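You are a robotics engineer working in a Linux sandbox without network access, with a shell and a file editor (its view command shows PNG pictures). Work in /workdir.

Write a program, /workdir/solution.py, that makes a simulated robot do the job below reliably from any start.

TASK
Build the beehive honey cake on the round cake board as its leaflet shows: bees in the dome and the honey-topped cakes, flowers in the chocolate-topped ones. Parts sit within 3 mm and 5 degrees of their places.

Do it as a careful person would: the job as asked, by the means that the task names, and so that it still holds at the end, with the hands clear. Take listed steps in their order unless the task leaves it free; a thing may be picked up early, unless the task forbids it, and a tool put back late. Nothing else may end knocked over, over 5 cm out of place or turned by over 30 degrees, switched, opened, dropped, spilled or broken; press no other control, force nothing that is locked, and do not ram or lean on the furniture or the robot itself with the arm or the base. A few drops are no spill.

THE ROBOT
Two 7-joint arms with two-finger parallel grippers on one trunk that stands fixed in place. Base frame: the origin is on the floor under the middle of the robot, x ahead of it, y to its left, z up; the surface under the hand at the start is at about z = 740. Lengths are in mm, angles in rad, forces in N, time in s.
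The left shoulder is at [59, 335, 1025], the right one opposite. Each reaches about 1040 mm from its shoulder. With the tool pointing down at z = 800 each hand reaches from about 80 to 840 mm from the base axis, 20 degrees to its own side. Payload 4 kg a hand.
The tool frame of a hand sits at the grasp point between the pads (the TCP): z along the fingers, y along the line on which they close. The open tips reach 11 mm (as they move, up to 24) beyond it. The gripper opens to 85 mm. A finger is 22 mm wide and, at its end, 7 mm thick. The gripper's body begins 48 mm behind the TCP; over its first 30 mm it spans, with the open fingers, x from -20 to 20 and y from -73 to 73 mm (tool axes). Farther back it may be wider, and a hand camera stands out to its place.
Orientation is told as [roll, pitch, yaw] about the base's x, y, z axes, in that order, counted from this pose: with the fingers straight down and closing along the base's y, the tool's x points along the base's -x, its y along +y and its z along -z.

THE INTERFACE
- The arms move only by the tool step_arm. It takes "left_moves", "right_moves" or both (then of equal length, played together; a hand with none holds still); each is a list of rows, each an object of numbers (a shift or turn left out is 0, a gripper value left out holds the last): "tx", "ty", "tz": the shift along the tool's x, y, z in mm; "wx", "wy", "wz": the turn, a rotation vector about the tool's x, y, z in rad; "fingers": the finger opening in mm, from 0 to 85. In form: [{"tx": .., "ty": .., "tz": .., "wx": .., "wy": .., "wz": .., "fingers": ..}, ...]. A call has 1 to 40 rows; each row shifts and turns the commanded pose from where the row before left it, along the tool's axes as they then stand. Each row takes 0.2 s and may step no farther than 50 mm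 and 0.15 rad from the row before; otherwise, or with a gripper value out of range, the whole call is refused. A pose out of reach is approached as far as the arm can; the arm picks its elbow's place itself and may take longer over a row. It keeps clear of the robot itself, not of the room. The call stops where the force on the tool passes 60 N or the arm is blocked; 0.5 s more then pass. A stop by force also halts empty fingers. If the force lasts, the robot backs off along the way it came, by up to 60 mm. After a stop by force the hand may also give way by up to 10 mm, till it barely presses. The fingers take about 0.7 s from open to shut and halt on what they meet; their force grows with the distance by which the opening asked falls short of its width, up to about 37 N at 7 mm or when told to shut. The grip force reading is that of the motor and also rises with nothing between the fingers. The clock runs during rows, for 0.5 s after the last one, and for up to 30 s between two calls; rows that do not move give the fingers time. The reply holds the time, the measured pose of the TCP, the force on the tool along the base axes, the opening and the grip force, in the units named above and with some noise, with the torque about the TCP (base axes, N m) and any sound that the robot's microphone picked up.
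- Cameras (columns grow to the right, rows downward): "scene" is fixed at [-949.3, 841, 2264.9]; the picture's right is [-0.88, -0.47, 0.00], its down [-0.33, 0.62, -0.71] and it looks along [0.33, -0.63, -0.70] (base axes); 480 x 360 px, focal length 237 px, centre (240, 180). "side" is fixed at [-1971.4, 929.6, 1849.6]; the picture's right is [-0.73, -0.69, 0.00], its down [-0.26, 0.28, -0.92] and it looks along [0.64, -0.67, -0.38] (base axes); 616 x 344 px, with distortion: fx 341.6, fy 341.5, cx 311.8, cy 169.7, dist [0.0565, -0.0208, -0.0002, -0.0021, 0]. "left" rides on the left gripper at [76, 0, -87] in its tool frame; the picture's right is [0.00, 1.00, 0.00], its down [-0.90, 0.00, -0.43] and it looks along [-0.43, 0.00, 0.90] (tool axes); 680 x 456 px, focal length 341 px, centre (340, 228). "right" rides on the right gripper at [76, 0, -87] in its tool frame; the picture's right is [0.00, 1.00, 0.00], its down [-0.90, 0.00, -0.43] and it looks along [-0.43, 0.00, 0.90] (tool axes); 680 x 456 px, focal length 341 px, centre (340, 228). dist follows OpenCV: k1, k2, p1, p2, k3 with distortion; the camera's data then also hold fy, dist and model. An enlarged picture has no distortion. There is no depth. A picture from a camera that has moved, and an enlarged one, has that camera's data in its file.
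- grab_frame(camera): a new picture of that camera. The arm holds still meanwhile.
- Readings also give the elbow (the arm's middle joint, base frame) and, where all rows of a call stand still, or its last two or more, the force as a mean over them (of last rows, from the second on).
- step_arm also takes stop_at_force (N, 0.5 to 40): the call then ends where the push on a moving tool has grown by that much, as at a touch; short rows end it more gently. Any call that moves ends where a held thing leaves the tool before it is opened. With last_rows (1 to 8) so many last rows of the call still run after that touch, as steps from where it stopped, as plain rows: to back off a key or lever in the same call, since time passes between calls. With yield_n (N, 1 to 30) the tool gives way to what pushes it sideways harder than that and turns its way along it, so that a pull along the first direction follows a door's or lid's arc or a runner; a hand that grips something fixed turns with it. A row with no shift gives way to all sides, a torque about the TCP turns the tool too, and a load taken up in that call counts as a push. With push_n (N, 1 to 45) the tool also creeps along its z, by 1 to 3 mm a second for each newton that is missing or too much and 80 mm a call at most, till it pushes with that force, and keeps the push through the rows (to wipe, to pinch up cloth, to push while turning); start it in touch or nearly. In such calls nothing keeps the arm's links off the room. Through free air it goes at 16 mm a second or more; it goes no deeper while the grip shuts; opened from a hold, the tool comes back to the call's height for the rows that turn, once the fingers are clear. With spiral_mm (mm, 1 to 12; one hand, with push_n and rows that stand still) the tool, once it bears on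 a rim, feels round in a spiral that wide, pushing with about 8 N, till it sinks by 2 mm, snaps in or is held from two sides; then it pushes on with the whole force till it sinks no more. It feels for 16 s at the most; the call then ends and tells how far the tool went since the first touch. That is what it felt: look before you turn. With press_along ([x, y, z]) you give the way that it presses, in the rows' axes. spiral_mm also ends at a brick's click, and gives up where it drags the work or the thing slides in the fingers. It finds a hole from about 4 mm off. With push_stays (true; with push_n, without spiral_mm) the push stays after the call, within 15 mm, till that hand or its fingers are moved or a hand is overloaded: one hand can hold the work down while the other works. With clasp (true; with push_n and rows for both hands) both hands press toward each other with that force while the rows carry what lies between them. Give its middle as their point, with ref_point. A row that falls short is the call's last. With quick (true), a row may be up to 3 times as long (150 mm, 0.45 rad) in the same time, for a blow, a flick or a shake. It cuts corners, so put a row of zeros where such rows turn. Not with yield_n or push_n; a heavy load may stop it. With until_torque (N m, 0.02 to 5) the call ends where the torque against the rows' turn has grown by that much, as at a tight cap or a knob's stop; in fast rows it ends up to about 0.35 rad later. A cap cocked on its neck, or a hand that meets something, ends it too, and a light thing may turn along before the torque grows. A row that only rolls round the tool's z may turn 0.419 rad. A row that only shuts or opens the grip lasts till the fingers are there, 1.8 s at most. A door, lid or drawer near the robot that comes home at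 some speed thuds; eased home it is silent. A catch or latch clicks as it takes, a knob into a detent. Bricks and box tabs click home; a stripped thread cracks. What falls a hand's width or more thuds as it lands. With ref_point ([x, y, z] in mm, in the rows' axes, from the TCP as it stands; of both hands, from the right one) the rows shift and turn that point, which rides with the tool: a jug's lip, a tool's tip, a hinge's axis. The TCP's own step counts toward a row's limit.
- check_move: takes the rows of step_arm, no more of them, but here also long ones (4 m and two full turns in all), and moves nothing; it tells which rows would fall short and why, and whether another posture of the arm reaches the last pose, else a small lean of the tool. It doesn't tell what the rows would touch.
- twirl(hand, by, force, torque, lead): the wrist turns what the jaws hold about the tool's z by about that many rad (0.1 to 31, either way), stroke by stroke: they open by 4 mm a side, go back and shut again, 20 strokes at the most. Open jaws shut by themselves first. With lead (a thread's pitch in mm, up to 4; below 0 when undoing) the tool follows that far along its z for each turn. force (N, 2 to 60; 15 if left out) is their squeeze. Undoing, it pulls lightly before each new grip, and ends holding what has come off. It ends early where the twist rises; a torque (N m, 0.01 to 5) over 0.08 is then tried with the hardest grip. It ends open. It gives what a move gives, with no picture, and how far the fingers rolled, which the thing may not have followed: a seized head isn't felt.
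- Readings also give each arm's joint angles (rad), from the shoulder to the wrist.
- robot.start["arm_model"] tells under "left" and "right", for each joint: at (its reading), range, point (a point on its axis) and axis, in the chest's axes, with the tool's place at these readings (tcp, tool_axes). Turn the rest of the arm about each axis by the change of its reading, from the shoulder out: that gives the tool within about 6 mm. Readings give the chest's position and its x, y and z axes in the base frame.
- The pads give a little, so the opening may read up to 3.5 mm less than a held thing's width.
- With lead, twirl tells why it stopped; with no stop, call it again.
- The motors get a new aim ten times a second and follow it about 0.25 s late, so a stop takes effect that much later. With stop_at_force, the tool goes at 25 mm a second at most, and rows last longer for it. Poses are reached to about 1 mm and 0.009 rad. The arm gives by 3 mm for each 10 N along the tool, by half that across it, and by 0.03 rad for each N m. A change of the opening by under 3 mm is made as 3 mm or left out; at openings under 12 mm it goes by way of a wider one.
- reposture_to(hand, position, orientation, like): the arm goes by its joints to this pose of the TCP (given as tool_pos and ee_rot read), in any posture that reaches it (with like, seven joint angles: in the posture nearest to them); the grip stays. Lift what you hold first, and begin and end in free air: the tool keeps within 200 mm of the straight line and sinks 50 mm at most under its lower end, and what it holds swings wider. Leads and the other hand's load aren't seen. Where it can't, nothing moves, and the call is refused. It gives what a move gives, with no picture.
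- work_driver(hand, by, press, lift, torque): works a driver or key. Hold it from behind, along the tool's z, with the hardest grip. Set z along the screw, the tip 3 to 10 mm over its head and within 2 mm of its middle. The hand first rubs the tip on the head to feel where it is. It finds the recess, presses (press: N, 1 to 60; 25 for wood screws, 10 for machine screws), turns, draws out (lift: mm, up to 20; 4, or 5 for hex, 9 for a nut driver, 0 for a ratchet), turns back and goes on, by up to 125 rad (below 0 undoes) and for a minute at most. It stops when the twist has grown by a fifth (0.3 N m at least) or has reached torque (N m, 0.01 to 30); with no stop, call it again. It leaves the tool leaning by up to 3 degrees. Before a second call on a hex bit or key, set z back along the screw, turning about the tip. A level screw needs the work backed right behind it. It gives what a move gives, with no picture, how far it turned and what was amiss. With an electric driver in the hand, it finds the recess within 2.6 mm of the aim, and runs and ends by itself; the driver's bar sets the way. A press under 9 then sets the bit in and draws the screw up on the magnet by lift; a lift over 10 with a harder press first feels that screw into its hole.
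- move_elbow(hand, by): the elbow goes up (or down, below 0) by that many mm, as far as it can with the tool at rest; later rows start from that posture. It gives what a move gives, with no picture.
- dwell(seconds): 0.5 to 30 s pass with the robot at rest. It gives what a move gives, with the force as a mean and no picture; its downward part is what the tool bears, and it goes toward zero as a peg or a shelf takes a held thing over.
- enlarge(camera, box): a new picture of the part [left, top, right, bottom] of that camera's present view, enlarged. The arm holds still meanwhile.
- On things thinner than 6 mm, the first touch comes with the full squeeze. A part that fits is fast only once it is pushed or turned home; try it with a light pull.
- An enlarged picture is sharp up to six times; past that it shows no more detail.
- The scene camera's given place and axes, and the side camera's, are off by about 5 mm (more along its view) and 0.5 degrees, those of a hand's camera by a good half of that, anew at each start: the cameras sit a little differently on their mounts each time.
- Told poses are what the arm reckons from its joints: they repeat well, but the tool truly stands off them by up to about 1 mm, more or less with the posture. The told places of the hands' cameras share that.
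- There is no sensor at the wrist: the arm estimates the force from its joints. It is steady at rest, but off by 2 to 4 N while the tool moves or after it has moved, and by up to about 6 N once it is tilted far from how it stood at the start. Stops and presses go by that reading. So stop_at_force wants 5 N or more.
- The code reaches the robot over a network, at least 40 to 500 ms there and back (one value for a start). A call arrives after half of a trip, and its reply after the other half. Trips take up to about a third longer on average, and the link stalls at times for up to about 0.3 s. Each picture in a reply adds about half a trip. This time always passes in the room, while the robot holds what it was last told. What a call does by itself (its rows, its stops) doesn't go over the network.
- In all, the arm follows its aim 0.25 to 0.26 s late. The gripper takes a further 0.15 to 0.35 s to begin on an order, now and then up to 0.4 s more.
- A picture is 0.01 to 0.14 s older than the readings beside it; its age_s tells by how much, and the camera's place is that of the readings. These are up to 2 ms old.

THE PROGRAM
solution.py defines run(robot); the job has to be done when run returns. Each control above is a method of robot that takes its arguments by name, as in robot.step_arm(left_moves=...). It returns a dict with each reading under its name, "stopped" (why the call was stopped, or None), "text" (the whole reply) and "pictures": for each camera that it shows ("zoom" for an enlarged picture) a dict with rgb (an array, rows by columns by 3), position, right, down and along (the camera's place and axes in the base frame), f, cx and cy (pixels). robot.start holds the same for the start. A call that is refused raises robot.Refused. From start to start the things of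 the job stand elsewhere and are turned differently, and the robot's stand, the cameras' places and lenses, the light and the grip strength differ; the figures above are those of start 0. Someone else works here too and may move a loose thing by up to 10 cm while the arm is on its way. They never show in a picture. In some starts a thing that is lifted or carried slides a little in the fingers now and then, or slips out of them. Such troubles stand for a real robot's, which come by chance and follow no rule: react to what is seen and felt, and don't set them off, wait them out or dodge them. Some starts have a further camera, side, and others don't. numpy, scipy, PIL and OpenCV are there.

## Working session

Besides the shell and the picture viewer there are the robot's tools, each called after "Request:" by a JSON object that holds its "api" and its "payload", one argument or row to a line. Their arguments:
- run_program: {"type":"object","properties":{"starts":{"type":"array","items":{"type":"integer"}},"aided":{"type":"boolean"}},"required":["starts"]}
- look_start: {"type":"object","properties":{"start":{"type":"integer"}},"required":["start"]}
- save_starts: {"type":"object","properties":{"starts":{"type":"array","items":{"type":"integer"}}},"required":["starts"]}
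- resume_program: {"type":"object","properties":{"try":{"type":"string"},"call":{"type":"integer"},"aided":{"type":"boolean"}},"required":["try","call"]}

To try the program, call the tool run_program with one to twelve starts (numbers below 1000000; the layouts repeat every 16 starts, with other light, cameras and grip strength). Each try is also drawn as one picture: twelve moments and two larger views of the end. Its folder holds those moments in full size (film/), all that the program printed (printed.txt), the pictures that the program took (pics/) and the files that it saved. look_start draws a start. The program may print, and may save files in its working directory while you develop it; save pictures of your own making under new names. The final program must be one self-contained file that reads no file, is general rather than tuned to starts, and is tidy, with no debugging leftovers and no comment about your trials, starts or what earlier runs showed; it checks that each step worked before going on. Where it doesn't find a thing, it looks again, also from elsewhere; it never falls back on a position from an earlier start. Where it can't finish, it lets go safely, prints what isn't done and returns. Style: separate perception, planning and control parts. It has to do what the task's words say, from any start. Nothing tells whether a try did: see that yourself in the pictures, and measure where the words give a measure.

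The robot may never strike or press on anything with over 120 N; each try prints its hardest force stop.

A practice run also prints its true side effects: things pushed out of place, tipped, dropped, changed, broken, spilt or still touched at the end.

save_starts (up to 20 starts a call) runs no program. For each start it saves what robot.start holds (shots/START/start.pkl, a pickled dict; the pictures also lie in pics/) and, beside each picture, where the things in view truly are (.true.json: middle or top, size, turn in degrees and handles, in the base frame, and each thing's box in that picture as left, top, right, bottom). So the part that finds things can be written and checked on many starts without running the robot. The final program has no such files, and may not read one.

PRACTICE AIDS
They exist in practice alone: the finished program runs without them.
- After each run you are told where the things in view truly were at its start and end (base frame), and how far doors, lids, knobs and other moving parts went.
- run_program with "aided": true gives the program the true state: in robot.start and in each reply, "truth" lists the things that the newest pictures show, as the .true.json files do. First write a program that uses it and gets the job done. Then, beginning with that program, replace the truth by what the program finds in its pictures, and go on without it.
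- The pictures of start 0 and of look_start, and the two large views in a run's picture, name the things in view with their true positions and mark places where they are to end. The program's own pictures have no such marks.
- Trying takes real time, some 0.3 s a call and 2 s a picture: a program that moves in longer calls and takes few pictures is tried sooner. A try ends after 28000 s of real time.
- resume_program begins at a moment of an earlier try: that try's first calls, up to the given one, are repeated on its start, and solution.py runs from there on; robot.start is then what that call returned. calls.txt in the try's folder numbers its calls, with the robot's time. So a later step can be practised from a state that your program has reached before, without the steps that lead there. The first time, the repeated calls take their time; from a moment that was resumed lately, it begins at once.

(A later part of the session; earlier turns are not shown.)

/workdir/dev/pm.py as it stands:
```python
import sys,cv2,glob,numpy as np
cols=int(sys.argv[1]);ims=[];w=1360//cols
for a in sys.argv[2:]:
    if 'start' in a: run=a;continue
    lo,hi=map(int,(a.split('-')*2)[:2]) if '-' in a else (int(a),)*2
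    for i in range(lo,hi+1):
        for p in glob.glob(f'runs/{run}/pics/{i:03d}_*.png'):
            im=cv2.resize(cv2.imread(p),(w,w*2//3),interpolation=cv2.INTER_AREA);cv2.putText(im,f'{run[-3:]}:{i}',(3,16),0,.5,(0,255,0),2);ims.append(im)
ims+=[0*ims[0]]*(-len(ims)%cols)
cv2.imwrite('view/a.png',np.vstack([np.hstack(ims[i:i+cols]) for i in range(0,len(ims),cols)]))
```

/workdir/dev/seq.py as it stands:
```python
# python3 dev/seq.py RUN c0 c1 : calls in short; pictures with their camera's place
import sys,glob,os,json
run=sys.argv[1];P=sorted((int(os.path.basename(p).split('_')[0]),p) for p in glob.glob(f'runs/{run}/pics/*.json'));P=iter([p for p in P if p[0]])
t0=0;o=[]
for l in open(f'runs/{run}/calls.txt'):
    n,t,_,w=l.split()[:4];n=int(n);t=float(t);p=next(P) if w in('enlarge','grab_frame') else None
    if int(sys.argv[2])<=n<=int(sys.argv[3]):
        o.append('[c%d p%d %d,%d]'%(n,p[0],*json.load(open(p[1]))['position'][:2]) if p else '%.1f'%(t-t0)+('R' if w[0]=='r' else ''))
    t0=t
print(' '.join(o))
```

View /workdir/view/a.png

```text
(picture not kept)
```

```bash
cd /workdir && cat src/10_kit.py src/15_hand.py
```

```text
# ======================================================================================
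# The kit: shapes of the parts, the board, the rack and the hand
# ======================================================================================

TABLE = 740.0
BOARD_HEIGHT, POCKET_CIRCLE, POCKET_DEPTH = 26, 91, 6
RACK_HEIGHT, RACK_HOLES = 24, np.outer(np.arange(-3, 4), 45 * X)
STICK_WIDTH = 4.0

# Tones of a picture in which outlines are sought; ANY stands for a step of any colour.
BRIGHT, ORANGE, PURPLE, WARM, ANY = range(5)

Outline = namedtuple("Outline", "points tangents falling tones")


class Piece:
    """A convex, one-coloured piece of a shape. Its tone is above (sign 1) or below
    (sign -1) that of what surrounds it. A flat piece faces up. Pieces that blend show no
    outline against one another."""

    def __init__(self, vertices, tone=None, sign=1, samples=40, blends=False):
        self.vertices, self.tone, self.sign, self.samples = vertices, tone, sign, samples
        self.centre, self.blends = vertices.mean(0), blends
        self.flat = np.ptp(vertices[:, 2]) < 1e-6
        if not self.flat:
            self.faces = np.unique(ConvexHull(vertices).equations.round(4), axis=0)

    def outline(self, eye):
        along = unit(self.centre - eye)
        across = unit(np.cross(along, np.eye(3)[np.argmin(abs(along))]))
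        rays = self.vertices - eye
        image = rays @ np.c_[across, np.cross(along, across)] / (rays @ along)[:, None]
        hull = cv2.convexHull(np.float32(1000 * image), returnPoints=False).ravel()
        loop = np.r_[hull, hull[0]]
        run = np.r_[0, np.cumsum(norm(np.diff(image[loop], axis=0), axis=1))]
        at = np.interp((np.arange(self.samples) + 0.5) / self.samples * run[-1],
                       run, np.arange(len(loop)))
        first, second = (self.vertices[loop[at.astype(int) + i]] for i in (0, 1))
        points = first + (at % 1)[:, None] * (second - first)
        return Outline(points, unit(second - first), self.sign * unit(points - self.centre),
                       np.full(self.samples, self.tone))

    def hides(self, points, eye):
        """Which of the points have this piece between them and the eye."""
        start = points @ self.faces[:, :3].T + self.faces[:, 3] + 0.15
        slope = self.faces[:, :3] @ eye + self.faces[:, 3] + 0.15 - start
        crossing = -start / np.where(slope == 0, 1e-9, slope)
        enter = np.where(slope < 0, crossing, 0).max(1)
        leave = np.where(slope >= 0, crossing, 1).min(1)
        return np.maximum(enter, 0) < np.minimum(leave, 1)


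class Shape:
    WAYS = unit(np.vstack([Z, -Z, *(heading(around(24)) + rise * Z
                                    for rise in (-1.7, -0.6, 0, 0.6, 1.7))]))

    def __init__(self, *pieces):
        self.pieces = pieces
        self.cloud = cloud = np.vstack([piece.vertices for piece in pieces])
        self.reach = norm(cloud, axis=1).max()
        self.extents = (self.WAYS @ cloud.T).max(1)
        self.hull = Piece(cloud[np.unique(np.argmax(self.WAYS @ cloud.T, axis=1))])
        self.squash = np.eye(4)

    def pinched(self, tool, share):
        """The shape as a hand at that pose in its frame narrows it, to that share of its width."""
        shape = copy.copy(self)
        shape.squash = tool @ np.diag([1, share, 1, 1]) @ inv(tool)
        return shape

    def distance(self, pose, points):
        """How far points lie outside the shape's hull."""
        return (apply(inv(pose), points) @ self.WAYS.T - self.extents).max(-1)

    def outline(self, pose, eye):
        """The outlines seen from the eye, in the base frame."""
        pose = pose @ self.squash
        eye = apply(inv(pose), eye)
        drawn = [piece for piece in self.pieces if piece.tone is not None]
        points, tangents, falling, tones = map(
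            np.concatenate, zip(*(piece.outline(eye) for piece in drawn)))
        counts = [piece.samples for piece in drawn]
        owners = np.repeat([-1 if piece.flat else self.pieces.index(piece) for piece in drawn],
                           counts)
        seen = np.repeat([not piece.flat or unit(eye - piece.centre)[2] > 0.3
                          for piece in drawn], counts)
        beyond = points + np.repeat([[piece.blends] for piece in drawn], counts, 0) * (points - eye)
        for index, piece in enumerate(self.pieces):
            others = seen & (owners >= 0) & (owners != index)
            if not piece.flat and others.any():
                seen[others] = ~piece.hides((beyond if piece.blends else points)[others], eye)
        turn = pose[:3, :3].T
        return Outline(apply(pose, points[seen]), tangents[seen] @ turn, falling[seen] @ turn,
                       tones[seen])


def lathe(*profile, sides=72):
    """Vertices of a solid of revolution from its (radius, z) profile."""
    return np.vstack([radius * heading(around(sides)) + z * Z for radius, z in profile])


def hexagon(*profile):
    """Vertices of a six-sided solid with flats facing x, from its (apothem, z) profile."""
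    return np.vstack([apothem / np.cos(TAU / 12) * heading(around(6) + TAU / 12) + z * Z
                      for apothem, z in profile])


def ellipsoid(radius, half_length, start=-1.0, end=1.0):
    """Vertices of the slice of an ellipsoid round z between two shares of its half length."""
    low, high = np.arcsin([start, end])
    latitudes = np.linspace(low, high, 2 + int((high - low) / 0.35))
    return lathe(*zip(radius * np.cos(latitudes), half_length * np.sin(latitudes)), sides=18)


def rests(height, yaws=(0.0,), lie=np.eye(3)):
    """Poses in which a thing rests on a surface, with its origin at that height."""
    return [frame(height * Z, spin(yaw * Z) @ lie) for yaw in yaws]


@dataclass(eq=False)
class Kind:
    """A sort of thing. Cakes have their origin under their middle, toppers in their head,
    the board and the rack in the middle of their top."""
    name: str
    shape: Shape
    radius: float
    height: float            # of the top over the origin
    cue: Piece               # its rough outline from above, as it rests on a surface
    rests: list
    count: int = 1
    folds: int = 0           # its symmetry about z; 0 if it is round
    bore: float = 0.0        # radius of a ring's hole
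    tip: float = 0.0         # depth of a topper's point under the origin
    seat: float = 0.0        # height of a topper's origin over the mouth of its hole
    waist: float = 0.0       # height at which a cake is gripped
    bite: float = 5.5        # how far the pads reach below the point that they grip
    squeeze: float = 2.4     # how far under its width the fingers close at first

    @property
    def middle(self):
        return (0 if self.tip else self.height / 2) * Z

    @property
    def head(self):
        """The vertices of a topper, less its stick."""
        return np.vstack([piece.vertices for piece in self.shape.pieces[:-1]])

    @property
    def held_inside(self):
        """Whether it is a ring too wide for the fingers to span."""
        return self.radius > 40

    @property
    def tumbles(self):
        """Whether it is a cake small enough to fall on its side or its head."""
        return not self.tip and self.radius < 25

    @property
    def shows_yaw(self):
        """Whether its outline tells how it is turned."""
        return bool(self.folds and not self.bore)

    @property
    def yaws(self):
        """The turns about z that leave it looking the same."""
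        return around(self.folds or 24)


def deviation(kind, pose, wanted):
    """How far (mm) and by what angle a part's pose is off another, given its symmetry."""
    local = inv(wanted) @ pose
    twist = wrap(yaw_of(local), TAU / kind.folds) if kind.folds else 0.0
    return norm(apply(local, kind.middle) - kind.middle), np.hypot(tilt_of(local), twist)


def within(limits, kind, pose, wanted):
    return np.less(deviation(kind, pose, wanted), limits).all()


def upended(kind, pose):
    """The pose of a cake with its top and its bottom exchanged."""
    return pose @ frame(kind.height * Z, spin(TAU / 2 * Y))


def layer(name, radius, bore=0.0, folds=0):
    pieces = [Piece(lathe((radius - 1.05, 14.35), (radius - 2.4, 16)), BRIGHT, samples=60),
              Piece(lathe((radius - 1, 0), (radius, 2), (radius, 12.5), sides=24))]
    if bore:
        pieces.append(Piece(lathe((bore - 0.12, 15.8)), BRIGHT, -1, 60))
    return Kind(name, Shape(*pieces), radius, 16, Piece(lathe((radius - 1, 15)), BRIGHT, 1, 120),
                rests(0), folds=folds, bore=bore, waist=8, squeeze=2.4 if bore else 3.2)


def dome():
    arc = np.linspace(0, 1.32, 9)
    skin = lathe((19.3, 0), (20, 2), *zip(20 * np.cos(arc), 8 + 14.15 * np.sin(arc)), sides=48)
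    shape = Shape(Piece(skin, ANY, samples=60), Piece(lathe((4.15, 21.7)), BRIGHT, -1, 16),
                  Piece(lathe((2.73, 20.1)), BRIGHT, -1, 16))
    return Kind("dome", shape, 20, 22, Piece(lathe((20.5, 10)), ORANGE, 1, 60), rests(0),
                waist=5.5, bite=3.5, squeeze=2.6)


def comb(name, tone):
    shape = Shape(Piece(hexagon((21.66, 29), (21.66, 30.65), (20.35, 32)), tone, samples=72),
                  Piece(hexagon((21.6, 0), (21.6, 28)), ANY, samples=48, blends=True),
                  Piece(hexagon((3.95, 31.8)), BRIGHT, -1, 18))
    return Kind(name, shape, 22, 32, Piece(lathe((23, 30)), tone, 1, 60),
                rests(0, around(36)[:6]), count=3, folds=6, waist=19, bite=10)


def stick(top, tip):
    profile = (STICK_WIDTH / 2, top), (STICK_WIDTH / 2, 1.5 - tip), (0.8, -tip)
    return Piece(lathe(*profile, sides=16), ANY, samples=44)


def bee():
    lengthwise = spin(TAU / 4 * Y).T
    borders = np.array([-11.45, -9.3, -7.6, -2.93, -0.4, 2.26, 4.7, 8.83, 11.45]) / 11.45
    pieces = [Piece(ellipsoid(6.92, 11.45, start, end) @ lengthwise,
                    *((BRIGHT, -1) if i % 2 else (ORANGE, 1)), samples=14)
              for i, (start, end) in enumerate(zip(borders, borders[1:]))]
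    wing = apply(frame((-1.75, 3.65, 8.1), spin(-0.254 * Z) @ spin(0.27 * Y) @ spin(0.574 * X)),
                 ellipsoid(1, 1) * (6.12, 3.33, 0.7))
    pieces += [Piece(wing * (1, side, 1), ANY, samples=36) for side in (1, -1)]
    lying = [pose for side in (1, -1) for pose in rests(7, around(16), spin(side * TAU / 4 * X))]
    return Kind("sugar bee", Shape(*pieces, stick(-6, 23.8)), 11.5, 10.5,
                Piece(lathe((8.5, 8)), ORANGE), lying + rests(24, around(12)),
                count=4, folds=1, tip=24, seat=6, squeeze=0.1)


def flower():
    petal = apply(frame(6.82 * X, spin(-0.2 * Y)), ellipsoid(1, 1) * (5.12, 4.54, 2.44))
    pieces = [Piece(petal @ spin(yaw * Z), ANY, samples=26, blends=True) for yaw in around(5)]
    pieces += [Piece(ellipsoid(3.52, 2.35) + 1.93 * Z, ORANGE, samples=20),
               Piece(lathe((7.7, -1.5), (7.7, -8.66), (5, -10.5), sides=24), ANY, samples=36)]
    lying = [pose for roll in (0, TAU / 10)
             for pose in rests(10, around(16), spin(72 * DEGREE * Y) @ spin(roll * Z))]
    return Kind("sugar flower", Shape(*pieces, stick(-10, 27.7)), 11.2, 4,
                Piece(lathe((10, 27.5)), PURPLE), rests(27.7, around(20)[:4]) + lying,
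                count=3, folds=5, tip=27.7, seat=10, bite=6.5, squeeze=0.35)


def board():
    rim = lathe((125.1, -BOARD_HEIGHT), (126.1, -24), (126.1, -1), (125.1, 0), sides=120)
    shape = Shape(Piece(rim, WARM, samples=90), Piece(lathe((60.2, -0.6)), BRIGHT, -1, 72),
                  *(Piece(hexagon((23.3, -1.2)) + POCKET_CIRCLE * way, BRIGHT, -1, 36)
                    for way in heading(around(6))))
    return Kind("board", shape, 126, 0, Piece(lathe((128, 20)), WARM, 1, 160),
                rests(BOARD_HEIGHT, np.arange(-120, -60, 3) * DEGREE), folds=6)


def rack():
    sides = (-155, 155), (-19, 19)
    shape = Shape(Piece(corners(*sides, (0,)), ORANGE, samples=90),
                  Piece(corners(*sides, (-RACK_HEIGHT, 0))),
                  *(Piece(lathe((2.4, 0), sides=16) + hole, BRIGHT, -1, 12) for hole in RACK_HOLES))
    return Kind("rack", shape, 155, 0, Piece(corners(*sides, (RACK_HEIGHT,)), ORANGE, 1, 160),
                rests(RACK_HEIGHT, np.arange(-4, 5) * DEGREE), folds=2)


DOORWAY = layer("doorway layer", 58, 30, folds=1)
LAYERS = [DOORWAY, layer("widest plain layer", 55, 27), layer("wide layer", 50, 23),
          layer("medium layer", 44, 19), layer("narrow layer", 37, 14), layer("solid layer", 29)]
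HONEY, CHOCOLATE = comb("honey-topped cake", ORANGE), comb("chocolate-topped cake", PURPLE)
DOME, BEE, FLOWER, BOARD, RACK = dome(), bee(), flower(), board(), rack()
PARTS = [*LAYERS, HONEY, CHOCOLATE, DOME, BEE, FLOWER]
KINDS = [BOARD, RACK, *PARTS]


@dataclass(eq=False)
class Thing:
    kind: Kind
    pose: np.ndarray
    base: "Thing" = None     # what it was put on or into; None on the table
    studied: bool = False    # whether its doorway was seen since it last moved
    lost: bool = False       # whether it has to be searched for

    @property
    def position(self):
        return self.pose[:3, 3]

    @property
    def hull(self):
        return apply(self.pose, self.kind.shape.hull.vertices)

    @property
    def footprint(self):
        """Points close together all round each of its pieces, as seen from above."""
        clouds = [apply(self.pose, piece.vertices) for piece in self.kind.shape.pieces]
        loops = [cloud[cv2.convexHull(np.float32(cloud[:, :2]), returnPoints=False).ravel()]
                 for cloud in clouds]
        return np.vstack([np.vstack(np.linspace(loop, np.roll(loop, 1, 0), 24)) for loop in loops])

    @property
    def top(self):
        return apply(self.pose, self.kind.height * Z)

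    @property
    def floor(self):
        """The height of what it rests on."""
        return TABLE if self.base is None else self.base.top[2]

    @property
    def in_hole(self):
        """Whether it is a topper that sits in the hole of a cake."""
        return bool(self.kind.tip and self.base and tilt_of(self.pose) < 0.2
                    and norm(self.position - self.base.top - self.kind.seat * Z) < 4)

    def hides(self, points, eye):
        back = inv(self.pose)
        return self.kind.shape.hull.hides(apply(back, points), apply(back, eye))

    def disown(self, points):
        """Those of the measured points that are too far off to lie on it."""
        return points[self.kind.shape.distance(self.pose, points) > 14]


@dataclass(eq=False)
class Place:
    """Where the leaflet wants a part, in the board's frame, and the part chosen for it."""
    kind: Kind
    point: np.ndarray
    below: "Place" = None
    part: Thing = None


def leaflet():
    """All places in the leaflet's order: the hive from the bottom up, the honey-topped cakes,
    the chocolate-topped ones, the bees and the flowers. All parts are turned like the board."""
    def atop(place, kind):
        return Place(kind, place.point + (place.kind.height + kind.seat) * Z, place)

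    hive = [Place(DOORWAY, -POCKET_DEPTH * Z)]
    for kind in (*LAYERS[1:], DOME):
        hive.append(atop(hive[-1], kind))
    honeys, chocolates = ([Place(kind, POCKET_CIRCLE * heading(angle * DEGREE) - POCKET_DEPTH * Z)
                           for angle in angles]
                          for kind, angles in ((HONEY, (120, 0, 240)), (CHOCOLATE, (60, 180, 300))))
    return [*hive, *honeys, *chocolates, *(atop(cake, BEE) for cake in (hive[-1], *honeys)),
            *(atop(cake, FLOWER) for cake in chocolates)]


FULL_GAP = 85.0
POINTING_DOWN = np.diag([-1.0, 1.0, -1.0])


def fingertip(gap):
    """How far the fingertips reach beyond the TCP at an opening."""
    return np.interp(gap, (0, 15, 30, 45, 60, 72, 85), (24.3, 24.2, 23.4, 21.7, 18.9, 15.7, 11))


def pad_shape(gap):
    """Both pads in the tool frame, as they look, with their rounded ends."""
    end = fingertip(gap) + 0.7
    profile = [(6 + 5 * np.cos(angle), end - 5 + 5 * np.sin(angle))
               for angle in np.linspace(0, TAU / 4, 6)] + [(11, end - 37)]
    pad = np.vstack([corners((-x, x), gap / 2 + np.array([0.15, 6.75]), (z,)) for x, z in profile])
    return Shape(*(Piece(pad * (1, side, 1), ANY, samples=80) for side in (1, -1)))


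def finger_hulls(gap):
    """Convex point sets, in the tool frame, that cover the gripper in its own camera's view."""
    tip, half = fingertip(gap), gap / 2
    finger = [corners((-11, 11), (half, half + 7), (tip - 38, tip + 1)),
              corners((-10, 10), (half + 6, half + 15), (tip - 38, tip - 5)),
              np.vstack([corners((-20, 20), (half - 2, half + 18), (tip - 54, tip - 36)),
                         corners((-20, 20), (4, 22), (-82, -70))]),
              np.vstack([corners((-15, 15), (half + 10, half + 33), (tip - 60, tip - 42)),
                         corners((-15, 15), (45, 75), (-85, -80))])]
    palm = corners((-20, 20), (-42, 42), (-75, -50))
    return [palm] + [points * (1, side, 1) for points in finger for side in (1, -1)]


def both_sides(balls):
    return np.vstack([balls, np.array(balls) * (1, -1, 1, 1)])


def pad_balls(gap):
    """Balls (x, y, z, radius) in the tool frame that cover the ends of the fingers."""
    tip, half = fingertip(gap), gap / 2
    return both_sides([(x, half + 3.5, tip - 3.5, 3.5) for x in (-7.5, -2.5, 2.5, 7.5)]
                      + [(x, half + 6.5, tip - up, 7) for x in (-4, 4) for up in (12, 22, 32)])


def body_balls(gap):
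    """Balls that cover the rest of the hand, its camera and the wrist."""
    tip, half = fingertip(gap), gap / 2
    links = [(x, half + out, tip - up, 14) for x in (-6, 6) for out, up in ((8, 50), (19, 56))]
    palm = [(0, 34 + half / 2, -56, 19), (0, 55, -80, 20), (0, 20, -70, 24), (57, 24, -152, 30)]
    return np.vstack([both_sides(links + palm),
                      [(83, 0, -98, 24), (52, 0, -108, 24), (-38, 0, -99, 23), (0, 0, -100, 36),
                       (0, 0, -135, 42), (0, 0, -180, 48), (0, 0, -240, 52), (0, 0, -310, 60)]])


def hand_balls(gap):
    return np.vstack([pad_balls(gap), body_balls(gap)])


def pad_bottom(tools, gaps):
    """The height of the pads' lowest corner at these tool poses."""
    x, y, z, height = np.moveaxis(tools[..., 2, :], -1, 0)
    return height + fingertip(gaps) * z - 11 * abs(x) - (gaps / 2 + 11) * abs(y)
```

```bash
cd /workdir && cat src/40_control.py
```

```text
# ======================================================================================
# Control
# ======================================================================================

TOUCH = 7.0                  # force at which a careful move stops
LEAST_GRIP = 0.5             # grip force below which nothing is between the fingers
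SAFE_GRIP = 0.7              # grip force that holds any of the parts
SOFT_GRIP = 5.0              # grip force that a cake bears
SPREAD = 4.0                 # how far the fingers open beyond the width of a hole that they hold
LAST_STEPS = np.array([6.1, 3.05, 0])    # the fingers make no shorter ones


class Mishap(Exception):
    """Something did not go as planned; the job looks again and plans anew."""


class Lost(Mishap):
    """A thing isn't where it was believed to be, and is marked to be searched for."""

    def __init__(self, thing):
        super().__init__(f"the {thing.kind.name} isn't where it was")
        thing.lost = True


class Arm:
    """One arm with its gripper and camera. Both arms share one dict of the latest readings."""

    def __init__(self, robot, side, readings):
        self.robot, self.side, self.readings = robot, side, readings
        chest = frame(readings["chest position"], np.array(readings["chest axes"]).T)
        self.linkage = Linkage(readings["arm_model"][side], chest)
        self.home = self.linkage.forward(self.linkage.home)[0]
        self.aim = self.pose
        self.camera = Camera(robot.grab_frame(camera=side)["pictures"][side], self.pose)

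    def read(self, name):
        return np.array(self.readings[f"{self.side}_{name}"], float)

    @property
    def pose(self):
        turn = Rotation.from_euler("xyz", self.read("ee_rot")).as_matrix()
        return frame(self.read("tool_pos"), turn @ POINTING_DOWN)

    @property
    def joints(self):
        return self.read("joint angles")

    @property
    def gap(self):
        return float(self.read("finger_gap"))

    @property
    def pinching(self):
        return self.read("grip_force") > LEAST_GRIP

    @property
    def at_home(self):
        return norm(self.aim[:3, 3] - self.home[:3, 3]) < 20

    def call(self, control, **arguments):
        try:
            reply = getattr(self.robot, control)(**arguments)
        except self.robot.Refused as refusal:
            self.aim = self.pose
            raise Mishap(f"a move was refused: {refusal}") from refusal
        self.readings.update(reply)
        if reply["stopped"] or "commanded pose is now" in reply["text"]:
            self.aim = self.pose
            raise Mishap((reply["stopped"] or "the arm fell short").split(";")[0])

    def follow(self, poses, **options):
        """Moves through the poses, one a row, and lets the arm come to rest. Rows are relative,
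        so the aim is then drawn half way to where the arm is; the next move makes up for that."""
        rows = []
        for pose in poses:
            step, self.aim = inv(self.aim) @ pose, pose
            rows.append(dict(zip(("tx", "ty", "tz", "wx", "wy", "wz"),
                                 map(float, (*step[:3, 3], *spin_vector(step))))))
        rows += [{}, {}]
        for first in range(0, len(rows), 40):
            self.call("step_arm", **{f"{self.side}_moves": rows[first:first + 40]}, **options)
        self.aim = shifted(self.aim, self.offset(self.aim) / 2)

    def offset(self, goal):
        """How the fingertips stand off their place at that pose."""
        return apply(self.pose, fingertip(0) * Z) - apply(goal, fingertip(0) * Z)

    def move(self, goal, stride=12.0):
        self.follow(glide(self.aim, goal, stride))

    def align(self, goal, within):
        """Creeps up to a pose nearby until the fingertips are that close to it sideways."""
        for _ in range(3):
            if (norm(self.offset(goal)[:2]) > within or abs(self.offset(goal)[2]) > 2
                    or norm(spin_vector(inv(goal) @ self.aim)) > 0.01):
                self.move(goal)

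    def lower_to(self, z):
        """Goes straight down, the last stretch slowly, and stops at any touch."""
        goal = shifted(self.aim, (z - self.aim[2, 3]) * Z)
        near = shifted(goal, min(6, self.aim[2, 3] - z) * Z)
        self.follow(glide(self.aim, near, 3.5) + glide(near, goal, 2.1), stop_at_force=TOUCH)

    def rise(self, height):
        near = shifted(self.aim, 8 * Z)
        self.follow(glide(self.aim, near, 4.1) + glide(near, shifted(self.aim, height * Z), 15))

    def set_gap(self, *gaps):
        """Goes through these openings, and to the last one again if the call is cut short."""
        rows = [{"fingers": float(np.clip(gap, 0, FULL_GAP))} for gap in gaps]
        for asked in (rows, rows[-1:]):
            with suppress(Mishap):
                return self.call("step_arm", **{f"{self.side}_moves": asked})

    def spread(self, width):
        """Opens in short steps, so as to meet the wall of a hole gently, and presses on it."""
        self.set_gap(*(width + SPREAD - LAST_STEPS))

    def pinch(self, gap):
        """Closes on a hard thing, in short steps, to that opening and then farther until the
        grip is safe. Tells whether something is held."""
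        for farther in np.arange(0, 3.1, 0.3):
            self.set_gap(*(gap - farther + LAST_STEPS))
            if self.read("grip_force") > SAFE_GRIP:
                break
        return self.pinching

    def cradle(self, gap):
        """Like pinch, for a soft thing. Jaws that are held up short of the opening asked press
        hard, so each try starts clear of the thing and closes in one step."""
        for farther in (0, 0, 0.6, 1.3, 2.1, 3.1):
            self.set_gap(gap + LAST_STEPS[0], gap - farther)
            if SAFE_GRIP < self.steady_grip() < SOFT_GRIP:
                break
        return self.pinching

    def steady_grip(self):
        """The grip force once two readings in a row agree."""
        forces = []
        while len(forces) < 2 or len(forces) < 5 and np.ptp(forces[-2:]) > 1.2:
            with suppress(Mishap):
                self.call("step_arm", **{f"{self.side}_moves": [{}]})
            forces.append(self.read("grip_force"))
        return np.mean(forces[-2:])

    def go_home(self):
        """Goes by the joints to the resting posture; the hand has to be in free air."""
        if abs(self.joints - self.linkage.home).max() > 0.3 or not self.at_home:
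            angles = Rotation.from_matrix(self.home[:3, :3] @ POINTING_DOWN).as_euler("xyz")
            self.call("reposture_to", hand=self.side, position=self.home[:3, 3].tolist(),
                      orientation=angles.tolist(), like=self.linkage.home.tolist())
            self.aim = self.home

    def look(self, points=None, margin=12.0):
        """A new view: the whole picture, or the part that shows these points."""
        if points is None:
            picture = self.robot.grab_frame(camera=self.side)["pictures"][self.side]
        else:
            box = self.camera.box_around(self.pose, points, margin)
            picture = self.robot.enlarge(camera=self.side, box=box)["pictures"]["zoom"]
        return View(picture, self.camera, self.pose, self.gap)

    def look_at_pads(self):
        return [self.look(apply(self.pose, pad.vertices), 5) for pad in pad_shape(self.gap).pieces]
```

```bash
cd /workdir && cat src/34_steps.py
```

```text
LEANS = np.array([0, 15, 26, 35, 42, 48, 55, 62]) * DEGREE
FINGER_PLAY = 4.0            # room between an open finger and the part
PAD_LIFT = 1.4               # least height of the pads over what the part rests on
HOVER = 50.0                 # height from which the hand comes straight down
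STEP_COST = 3.0              # what one more transfer counts for against awkwardness

# Holds inside a ring: the tool's lean, where its tip is (off the ring's axis, over its foot), and
# where a finger's back meets the wall (off the closing line, behind the finger's face).
RING_HOLDS = [(0, (0, 9.5), (11, 7)), (20, (3.5, 5.8), (8, 13)), (26, (6.5, 7.8), (8, 13)),
              (35, (9, 8.8), (6, 13))]

Pinch = namedtuple("Pinch", "centre axis width spread cost")
Grasp = namedtuple("Grasp", "tool width loose cost")    # the openings in touch and clear of it
Step = namedtuple("Step", "arm grasp site pose cost")


@dataclass(eq=False)
class Site:
    """Poses in which a part can rest at one spot, measured from the first of the anchors that
    is in view. A topper may be let go that high over its seat, to slide down its hole."""
    poses: list
    base: Thing = None
    anchors: tuple = ()
    drop: float = 0.0
    cost: float = 0.0

    @property
    def floor(self):
        return TABLE if self.base is None else self.base.top[2]

    @property
    def lie(self):
        """Which way is up here, in the part's frame."""
        return tuple(self.poses[0][2, :3].round(1).tolist())


def hole_site(kind, cake, yaws, cost=0.0):
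    poses = [level(cake.top + kind.seat * Z, yaw) for yaw in yaws]
    drop = 2 if cake.kind is DOME else kind.tip - kind.seat - 6
    return Site(poses, cake, (cake,), drop, cost)


def goal_site(place, board):
    yaws = yaw_of(board.pose) + place.kind.yaws
    if place.kind.tip:
        return hole_site(place.kind, place.below.part, yaws)
    anchors = (board, place.below.part) if place.below else (board,)
    return Site([level(apply(board.pose, place.point), yaw) for yaw in yaws], anchors[-1], anchors)


def holder_sites(world, part):
    """The holes of the placed cakes in which a topper can stand to be taken anew."""
    own = HONEY if part.kind is BEE else CHOCOLATE
    return [hole_site(part.kind, cake, around(24), 2.0 * (cake.kind is not own))
            for cake in world.all_of(HONEY) + world.all_of(CHOCOLATE)
            if part.kind.tip and cake.base and set(world.resting_on(cake)) <= {part}]


def sideways(pose):
    """A level line across a part's axis; its own x if it stands on its foot or its head."""
    return unit(pose[:3, 0] * (1, 1, 0) if abs(pose[2, 2]) > 0.8 else np.cross(Z, pose[:3, 2]))


def table_lies(part, aslant):
    """How a part may be laid down: as it rests by itself, or as it lies; a topper also aslant, if
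    it may tip over. What is on its head is righted some way and left to settle; the dome so far
    that the hand needs room beneath it."""
    def lie(turn, lift=0.0):
        return frame((lift - (kind.shape.cloud @ turn[2]).min()) * Z, turn)

    kind, tilt, now = part.kind, tilt_of(part.pose), part.pose[:3, :3]
    if tilt < 0.6:
        rest = next(rest for rest in kind.rests if not kind.tip or rest[2, 2] < 0.8)
        return [rest, lie(spin(spin_vector(rest) / 2))] if kind.tip and aslant else [rest]
    if tilt < 1.9:
        return [lie(now)] if kind.tip else [lie(now), kind.rests[0]]
    if kind.tip:
        turns = [spin(min(tilt - 1.2, 1.45) * way * sideways(part.pose)) for way in (1, -1)]
        return [lie(now), lie(max((turn @ now for turn in turns), key=lambda turn: turn[2, 2]))]
    left, lift = (TAU / 2 - 2 * LEANS[-1], 26) if kind is DOME else (TAU / 4, 0)
    return [lie(now), kind.rests[0],
            *(lie(spin(left * Y) @ spin(yaw * Z), lift) for yaw in around(6))]


def table_sites(world, part, aslant=False):
    """Free spots where a part can be laid down, turned, to be taken anew."""
    return [Site([level(spot, yaw) @ lie for yaw in around(16)], drop=part.kind.tip / 4)
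            for spot in world.free_spots(part, 3) for lie in table_lies(part, aslant)]


def closing_along(axis, lean):
    """The rotation of a tool that closes along a level axis and leans about it."""
    return spin(lean * axis) @ np.c_[np.cross(Z, axis), axis, -Z]


def pinch_on(cloud, axis, origin):
    """Where fingers that close along a level axis meet a cloud of points round an origin."""
    along = cloud @ axis
    near, far = (cloud[abs(along - end) < 0.3].mean(0) for end in (along.min(), along.max()))
    centre, spread = (near + far) / 2, norm(np.cross(far - near, axis)) / 2
    return Pinch(centre, axis, np.ptp(along), spread,
                 0.4 * spread + 0.25 * flat_distance(centre, origin))


def pinches(kind, pose, count):
    """The level lines along which the fingers can close on a topper's head or upturned stick,
    or on a cake: across its flats or, if it has fallen over, its corners too."""
    first = np.arctan2(*sideways(pose)[1::-1])
    if kind.tip:
        head, axes = apply(pose, kind.head), heading(first + around(count) / 2)
        return ([pinch_on(head, axis, pose[:3, 3]) for axis in axes]
                + [Pinch(apply(pose, (3.5 - kind.tip) * Z), axis, STICK_WIDTH, 0, 3)
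                   for axis in axes if pose[2, 2] < -0.4 and abs(axis @ pose[:3, 2]) < 0.15])
    centre, yaws = apply(pose, kind.waist * Z), kind.yaws[:len(kind.yaws) // 2]
    if pose[2, 2] > 0.8:
        return [Pinch(centre, axis, 2 * kind.radius, 0, 0) for axis in heading(first + yaws)]
    spans = [(yaw, 2 * kind.radius) for yaw in yaws]
    if kind.shows_yaw:
        spans += [(yaw + TAU / 12, width / np.cos(TAU / 12)) for yaw, width in spans]
    return [Pinch(centre, unit(pose[:3, :3] @ heading(yaw) * (1, 1, 0)), width, 0, 0)
            for yaw, width in spans if abs(pose[2, :3] @ heading(yaw)) < 0.3]


def inner_grasps(kind):
    """Ways to hold a ring with the backs of the fingers against the wall of its hole."""
    axes = [axis for axis in heading(around(24)) if kind is not DOORWAY or abs(axis[1]) < 0.72]
    for axis, (lean, (ahead, up), (aside, behind)) in itertools.product(axes, RING_HOLDS):
        width = 2 * (np.sqrt(kind.bore ** 2 - aside ** 2) - behind)
        for signed in {lean, -lean}:
            turn = closing_along(axis, signed * DEGREE)
            tip = ahead * unit(turn[:, 2] * (1, 1, 0)) + up * Z
            yield Grasp(frame(tip - fingertip(width) * turn[:, 2], turn), width,
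                        max(width - 2 * FINGER_PLAY - 1, 0), lean / 20)


def spares_other_end(kind, grasp):
    """Whether the end of a topper that is not gripped stays clear of the pads."""
    shaft = np.outer(np.linspace(-7, -kind.tip, 12), Z)
    x, y, z = apply(inv(grasp.tool), shaft if grasp.width > STICK_WIDTH else kind.head).T
    beside, between = abs(x) > 14, abs(y) < grasp.width / 2 - 2.5
    return (beside | between | (z > fingertip(grasp.width) + 2)).all()


def outer_grasps(kind, pose, floor, count=10):
    """Ways to hold a part between the fingers, for each pinch and each lean of the tool."""
    back = inv(pose)
    for pinch in pinches(kind, pose, count):
        bite = min(kind.bite, pinch.centre[2] - floor - PAD_LIFT - 0.1)
        gaps = pinch.width, pinch.width + 2 * FINGER_PLAY
        for axis, lean in itertools.product((pinch.axis, -pinch.axis), np.r_[LEANS, -LEANS[1:]]):
            if lean and pinch.spread > 4.2:
                continue
            turn, sine, cosine = closing_along(axis, lean), abs(np.sin(lean)), np.cos(lean)
            depth = max(bite / (sine + cosine), (bite - 11 * sine) / cosine)
            if lean:
                offsets = [(np.sign(-turn[2, 0]) * (11 - (bite - depth * cosine) / sine), 0)]
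            else:
                offsets = [(share * (9.5 - pinch.spread), abs(share))
                           for share in ((0, -0.5, 0.5, -1, 1) if kind.tip else (0,))]
            for offset, cost in offsets:
                point = pinch.centre - turn @ (offset, 0, fingertip(pinch.width) - depth)
                grasp = Grasp(back @ frame(point, turn), *gaps, pinch.cost + cost + abs(lean))
                if not kind.tip or spares_other_end(kind, grasp):
                    yield grasp


def makeshift_grasps(topper):
    """Holds on a topper that lies far off or against something. The pads close on whatever comes
    between them, be that only one end of it, or the point of its stick."""
    rim, origin = topper.footprint, topper.position
    rim = rim[rim[:, 2] > topper.floor + PAD_LIFT]
    foot = np.r_[origin[:2], max(topper.floor + PAD_LIFT, origin[2] - 8)]
    for axis, lean in itertools.product(heading(around(40)), (0, 0.7, -0.7)):
        turn, across = closing_along(axis, lean), np.cross(Z, axis)
        for offset in np.arange(-15, 16, 1.5):
            tip = foot + offset * across + 11 * abs(np.sin(lean)) * Z
            x, _, z = ((rim - tip) @ turn).T
            beside = np.maximum(abs(x) - 11, z if lean else -np.inf)
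            if beside.min() > -3:
                continue
            pinch = pinch_on(rim[beside < 1], axis, origin)
            sure = pinch_on(rim[beside < -1.5] * (1, 1, 0), axis, origin)
            slope, skew = (pinch.width - sure.width) / 2.5, 2 * sure.spread / max(sure.width, 1)
            high = pinch.centre[2] > topper.floor + 4.5
            if high and sure.width > 10 and slope < 0.6 and skew < 0.3:
                point = tip + turn @ (0, (pinch.centre - tip) @ axis, -fingertip(pinch.width))
                cost = 2.5 + 2 * pinch.cost + 6 * (slope + skew) + 3 * abs(lean)
                yield Grasp(inv(topper.pose) @ frame(point, turn), pinch.width,
                            pinch.width + 2 * FINGER_PLAY, cost)


def grasps_of(kind, pose, floor):
    """Ways to hold a part that rests so, with the tool's pose in the part's frame."""
    return inner_grasps(kind) if kind.held_inside else outer_grasps(kind, pose, floor)


def efforts(world, arms, part, site, grasps):
    """The costs of taking the part from a site and of putting it there, by arm, pose and grasp."""
    if not grasps:
        return np.empty((2, len(arms), len(site.poses), 0))
    widths = np.array([grasp.width for grasp in grasps])
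    tools = np.array(site.poses)[:, None] @ np.array([grasp.tool for grasp in grasps])
    drops = np.maximum(site.floor + PAD_LIFT - pad_bottom(tools, widths), 0)
    tools[..., 2, 3] += drops
    hovering = tools.copy()
    hovering[..., 2, 3] += HOVER
    costs = np.array([arm.linkage.strain(tools) + arm.linkage.strain(hovering) for arm in arms]) / 2
    flattest = -0.2 if part.kind is DOME and site.lie[2] < 1 else -0.4
    costs[:, (drops > site.drop + 0.6) | (tools[..., 2, 2] > flattest)] = np.inf
    tried = np.nonzero(np.isfinite(costs).any(0))
    gaps, which = np.unique([round(grasp.loose) for grasp in grasps], return_inverse=True)
    pads, bodies = (placed(tools[tried], np.array([balls(gap) for gap in gaps])[which[tried[1]]])
                    for balls in (pad_balls, body_balls))
    room = np.min([world.room(pads, [part, site.base]), world.room(bodies, [part]) - 2,
                   headroom(bodies) - 2], axis=0)
    sight = unit(tools[tried][:, :3, :3] @ (-76, 0, 107))
    cramped = np.interp(room, (0.3, 2, 5, 10, 20), (5, 3, 1.2, 0.3, 0), np.inf)
    costs[:, tried[0], tried[1]] += cramped + np.interp(-sight[:, 2], (0, 0.2, 0.7), (3, 0.8, 0))
    hides_site = bool(site.anchors) & (widths > 55) & (tools[..., 2, 2] > -0.62)
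    return np.where(drops > 0.6, np.inf, costs), costs + 0.12 * drops + 5 * hides_site + site.cost


def first_holds(world, arms, part):
    """The grasps by which a part can be taken from where it is, and their costs by arm.
    A topper that lies where it is hard to get at is offered the best of many more."""
    kind, here = part.kind, Site([part.pose], part.base)
    grasps, most = list(grasps_of(kind, part.pose, part.floor)), None
    costs = efforts(world, arms, part, here, grasps)[0][:, 0]
    if kind.tip and tilt_of(part.pose) > 1 and (costs.min(0) < 2).sum() < 8:
        grasps, most = [*outer_grasps(kind, part.pose, part.floor, 60), *makeshift_grasps(part)], 99
        costs = efforts(world, arms, part, here, grasps)[0][:, 0]
    totals = costs.min(0) + [grasp.cost for grasp in grasps]
    chosen = [index for index in np.argsort(totals)[:most] if totals[index] < np.inf]
    return [grasps[index] for index in chosen], costs[:, chosen]


def ranked_steps(world, arms, part, goals, stops, holds):
    """The next transfer of a part that is to reach one of the goal sites, perhaps by way of the
    stops, in the order of the whole chain's cost. It begins with one of the holds."""
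    kind, sites, grasps, opening = part.kind, [*goals, *stops], list(holds[0]), holds[1]
    if not grasps:
        return []
    meant_for = [None] * len(grasps)
    for lie, site in {site.lie: site for site in stops}.items():
        grasps += [grasp for grasp in grasps_of(kind, site.poses[0], site.floor) if grasp.cost < 2]
        meant_for += [lie] * (len(grasps) - len(meant_for))
    takes, puts = (np.concatenate(costs, axis=1) for costs in
                   zip(*(efforts(world, arms, part, site, grasps) for site in sites)))
    puts += [grasp.cost for grasp in grasps]
    targets = [(site, pose) for site in sites for pose in site.poses]
    lies = [site.lie for site, _ in targets]
    takes[:, [[lie != meant for meant in meant_for] for lie in lies]] = np.inf
    remaining = np.array([0 if site in goals else np.inf for site, _ in targets])
    for _ in range(3):
        onward = (puts + remaining[:, None]).min(1, keepdims=True)
        remaining = np.minimum(remaining, STEP_COST + (takes + onward).min((0, 2)))
    totals = opening[:, None] + (puts + remaining[:, None])[..., :opening.shape[1]]
    best = zip(*np.unravel_index(np.argsort(totals, axis=None)[:400], totals.shape))
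    return [Step(arms[a], grasps[g], *targets[t], totals[a, t, g])
            for a, t, g in best if totals[a, t, g] < np.inf]


def laden_balls(kind, grasp):
    """Balls that cover the hand and the part in it."""
    load = apply(inv(grasp.tool), kind.shape.hull.vertices)
    return np.vstack([hand_balls(grasp.width), np.c_[load, np.ones(len(load))]])


def letting_go(site, pose, grasp):
    """The tool's pose when it lets a part go over that pose, with the pads clear of the floor."""
    tool = pose @ grasp.tool
    return shifted(tool, max(0.5, site.floor + PAD_LIFT - pad_bottom(tool, grasp.width)) * Z)


def workable(world, part, step, held):
    """Whether the arm's joints can go through the whole transfer."""
    arm, grasp, joints, start = step.arm, step.grasp, step.arm.joints, step.arm.aim
    legs = [(part.pose @ grasp.tool, hand_balls(grasp.loose)),
            (letting_go(step.site, step.pose, grasp), laden_balls(part.kind, grasp))]
    for tool, balls in legs[held:]:
        hover, margin = shifted(tool, HOVER * Z), 0.05 if held else 0.12
        found = route(world, arm.linkage, joints, start, hover, balls, [part], margin)
        if not found or arm.linkage.follow(found[1], glide(hover, tool, 20), 0.05) is None:
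            return False
        joints, start = found[1], hover
    return True


def plan_step(world, arms, part, goals, grip=None, made=(), failed=()):
    """The best workable transfer toward the goals, or None. The grip is (arm, grasp) if the part
    is held. Stops are only weighed if going straight is awkward. Further stops after those made,
    and grasps like those that failed, come last."""
    def cost(step):
        turns = [norm(spin_vector(inv(other.grasp.tool) @ step.grasp.tool)) for other in failed]
        return (step.cost + 1.5 * np.less(turns, 0.3).sum() + len(made) * (step.site not in goals)
                + 0.4 * step.arm.at_home)

    if grip:
        holds = [grip[1]], np.array([[0 if arm is grip[0] else np.inf] for arm in arms])
    else:
        holds = first_holds(world, arms, part)
    holders, best = holder_sites(world, part), None
    for stops, enough in (([], 1), (holders, 2), (holders + table_sites(world, part), 0)):
        steps = sorted(ranked_steps(world, arms, part, goals, stops, holds), key=cost)
        steps = [step for step in steps[:12] + steps[12::12] if not best or cost(step) < cost(best)]
        best = next((step for step in steps if workable(world, part, step, grip is not None)), best)
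        if best and cost(best) < enough * (STEP_COST + 1):
            break
    return best


def misplacement(place, board):
    """How far (mm) and by what angle a place's part is off it; a topper, off its cake's hole."""
    return deviation(place.kind, place.part.pose, goal_site(place, board).poses[0])
```

```bash
cd /workdir && python3 dev/pm.py 8 068_start614 859-1060; python3 dev/seq.py 068_start614 790 900
```

```text
[c790 p851 613,361] 1.5 [c792 p853 613,362] 3.5 1.4 1.8 2.0 4.1 [c798 p859 336,89] 1.7 [c800 p861 335,88] 1.3 1.2 1.2 2.3 1.7 1.9 [c807 p868 336,89] 3.1 [c809 p870 439,71] 4.6 [c811 p872 444,-72] 7.2 2.7R 4.4 [c815 p876 510,-71] 1.7 [c817 p878 508,-72] 2.9 1.6 2.0 4.6 [c822 p884 643,263] 1.7 [c824 p886 641,263] 1.7 1.2 2.0 [c828 p890 649,268] 2.4 7.9 4.2 1.2 2.0 5.8 [c835 p897 460,-272] 3.6 [c837 p899 401,-374] 4.6 [c839 p901 362,-338] 1.7 [c841 p903 470,-338] 3.0 [c843 p905 459,-231] 3.6 [c845 p907 351,-339] 2.3 [c847 p909 360,-450] 6.9 1.7R 1.3 2.0 [c852 p914 487,-461] 1.2 [c854 p916 486,-421] 2.9 [c856 p918 486,-141] 1.3 [c858 p920 486,-101] 2.4 [c860 p922 613,-142] 1.3 [c862 p924 613,-102] 3.2 [c864 p927 613,-461] 1.3 [c866 p929 614,-421] 2.1 [c868 p931 645,-462] 1.2 [c870 p933 645,-422] 2.9 [c872 p935 646,-142] 1.2 [c874 p937 645,-102] 1.9 [c876 p939 730,-141] 1.2 [c878 p941 730,-101] 3.2 [c880 p943 729,-461] 1.3 [c882 p945 730,-421] 3.4 1.4 2.0 [c886 p949 486,409] 1.2 [c888 p951 486,449] 3.1 [c890 p953 486,108] 1.2 [c892 p955 486,149] 2.5 [c894 p957 612,108] 1.3 [c896 p959 612,148] 2.8 [c898 p961 613,409] 1.3 [c900 p963 613,449]
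```

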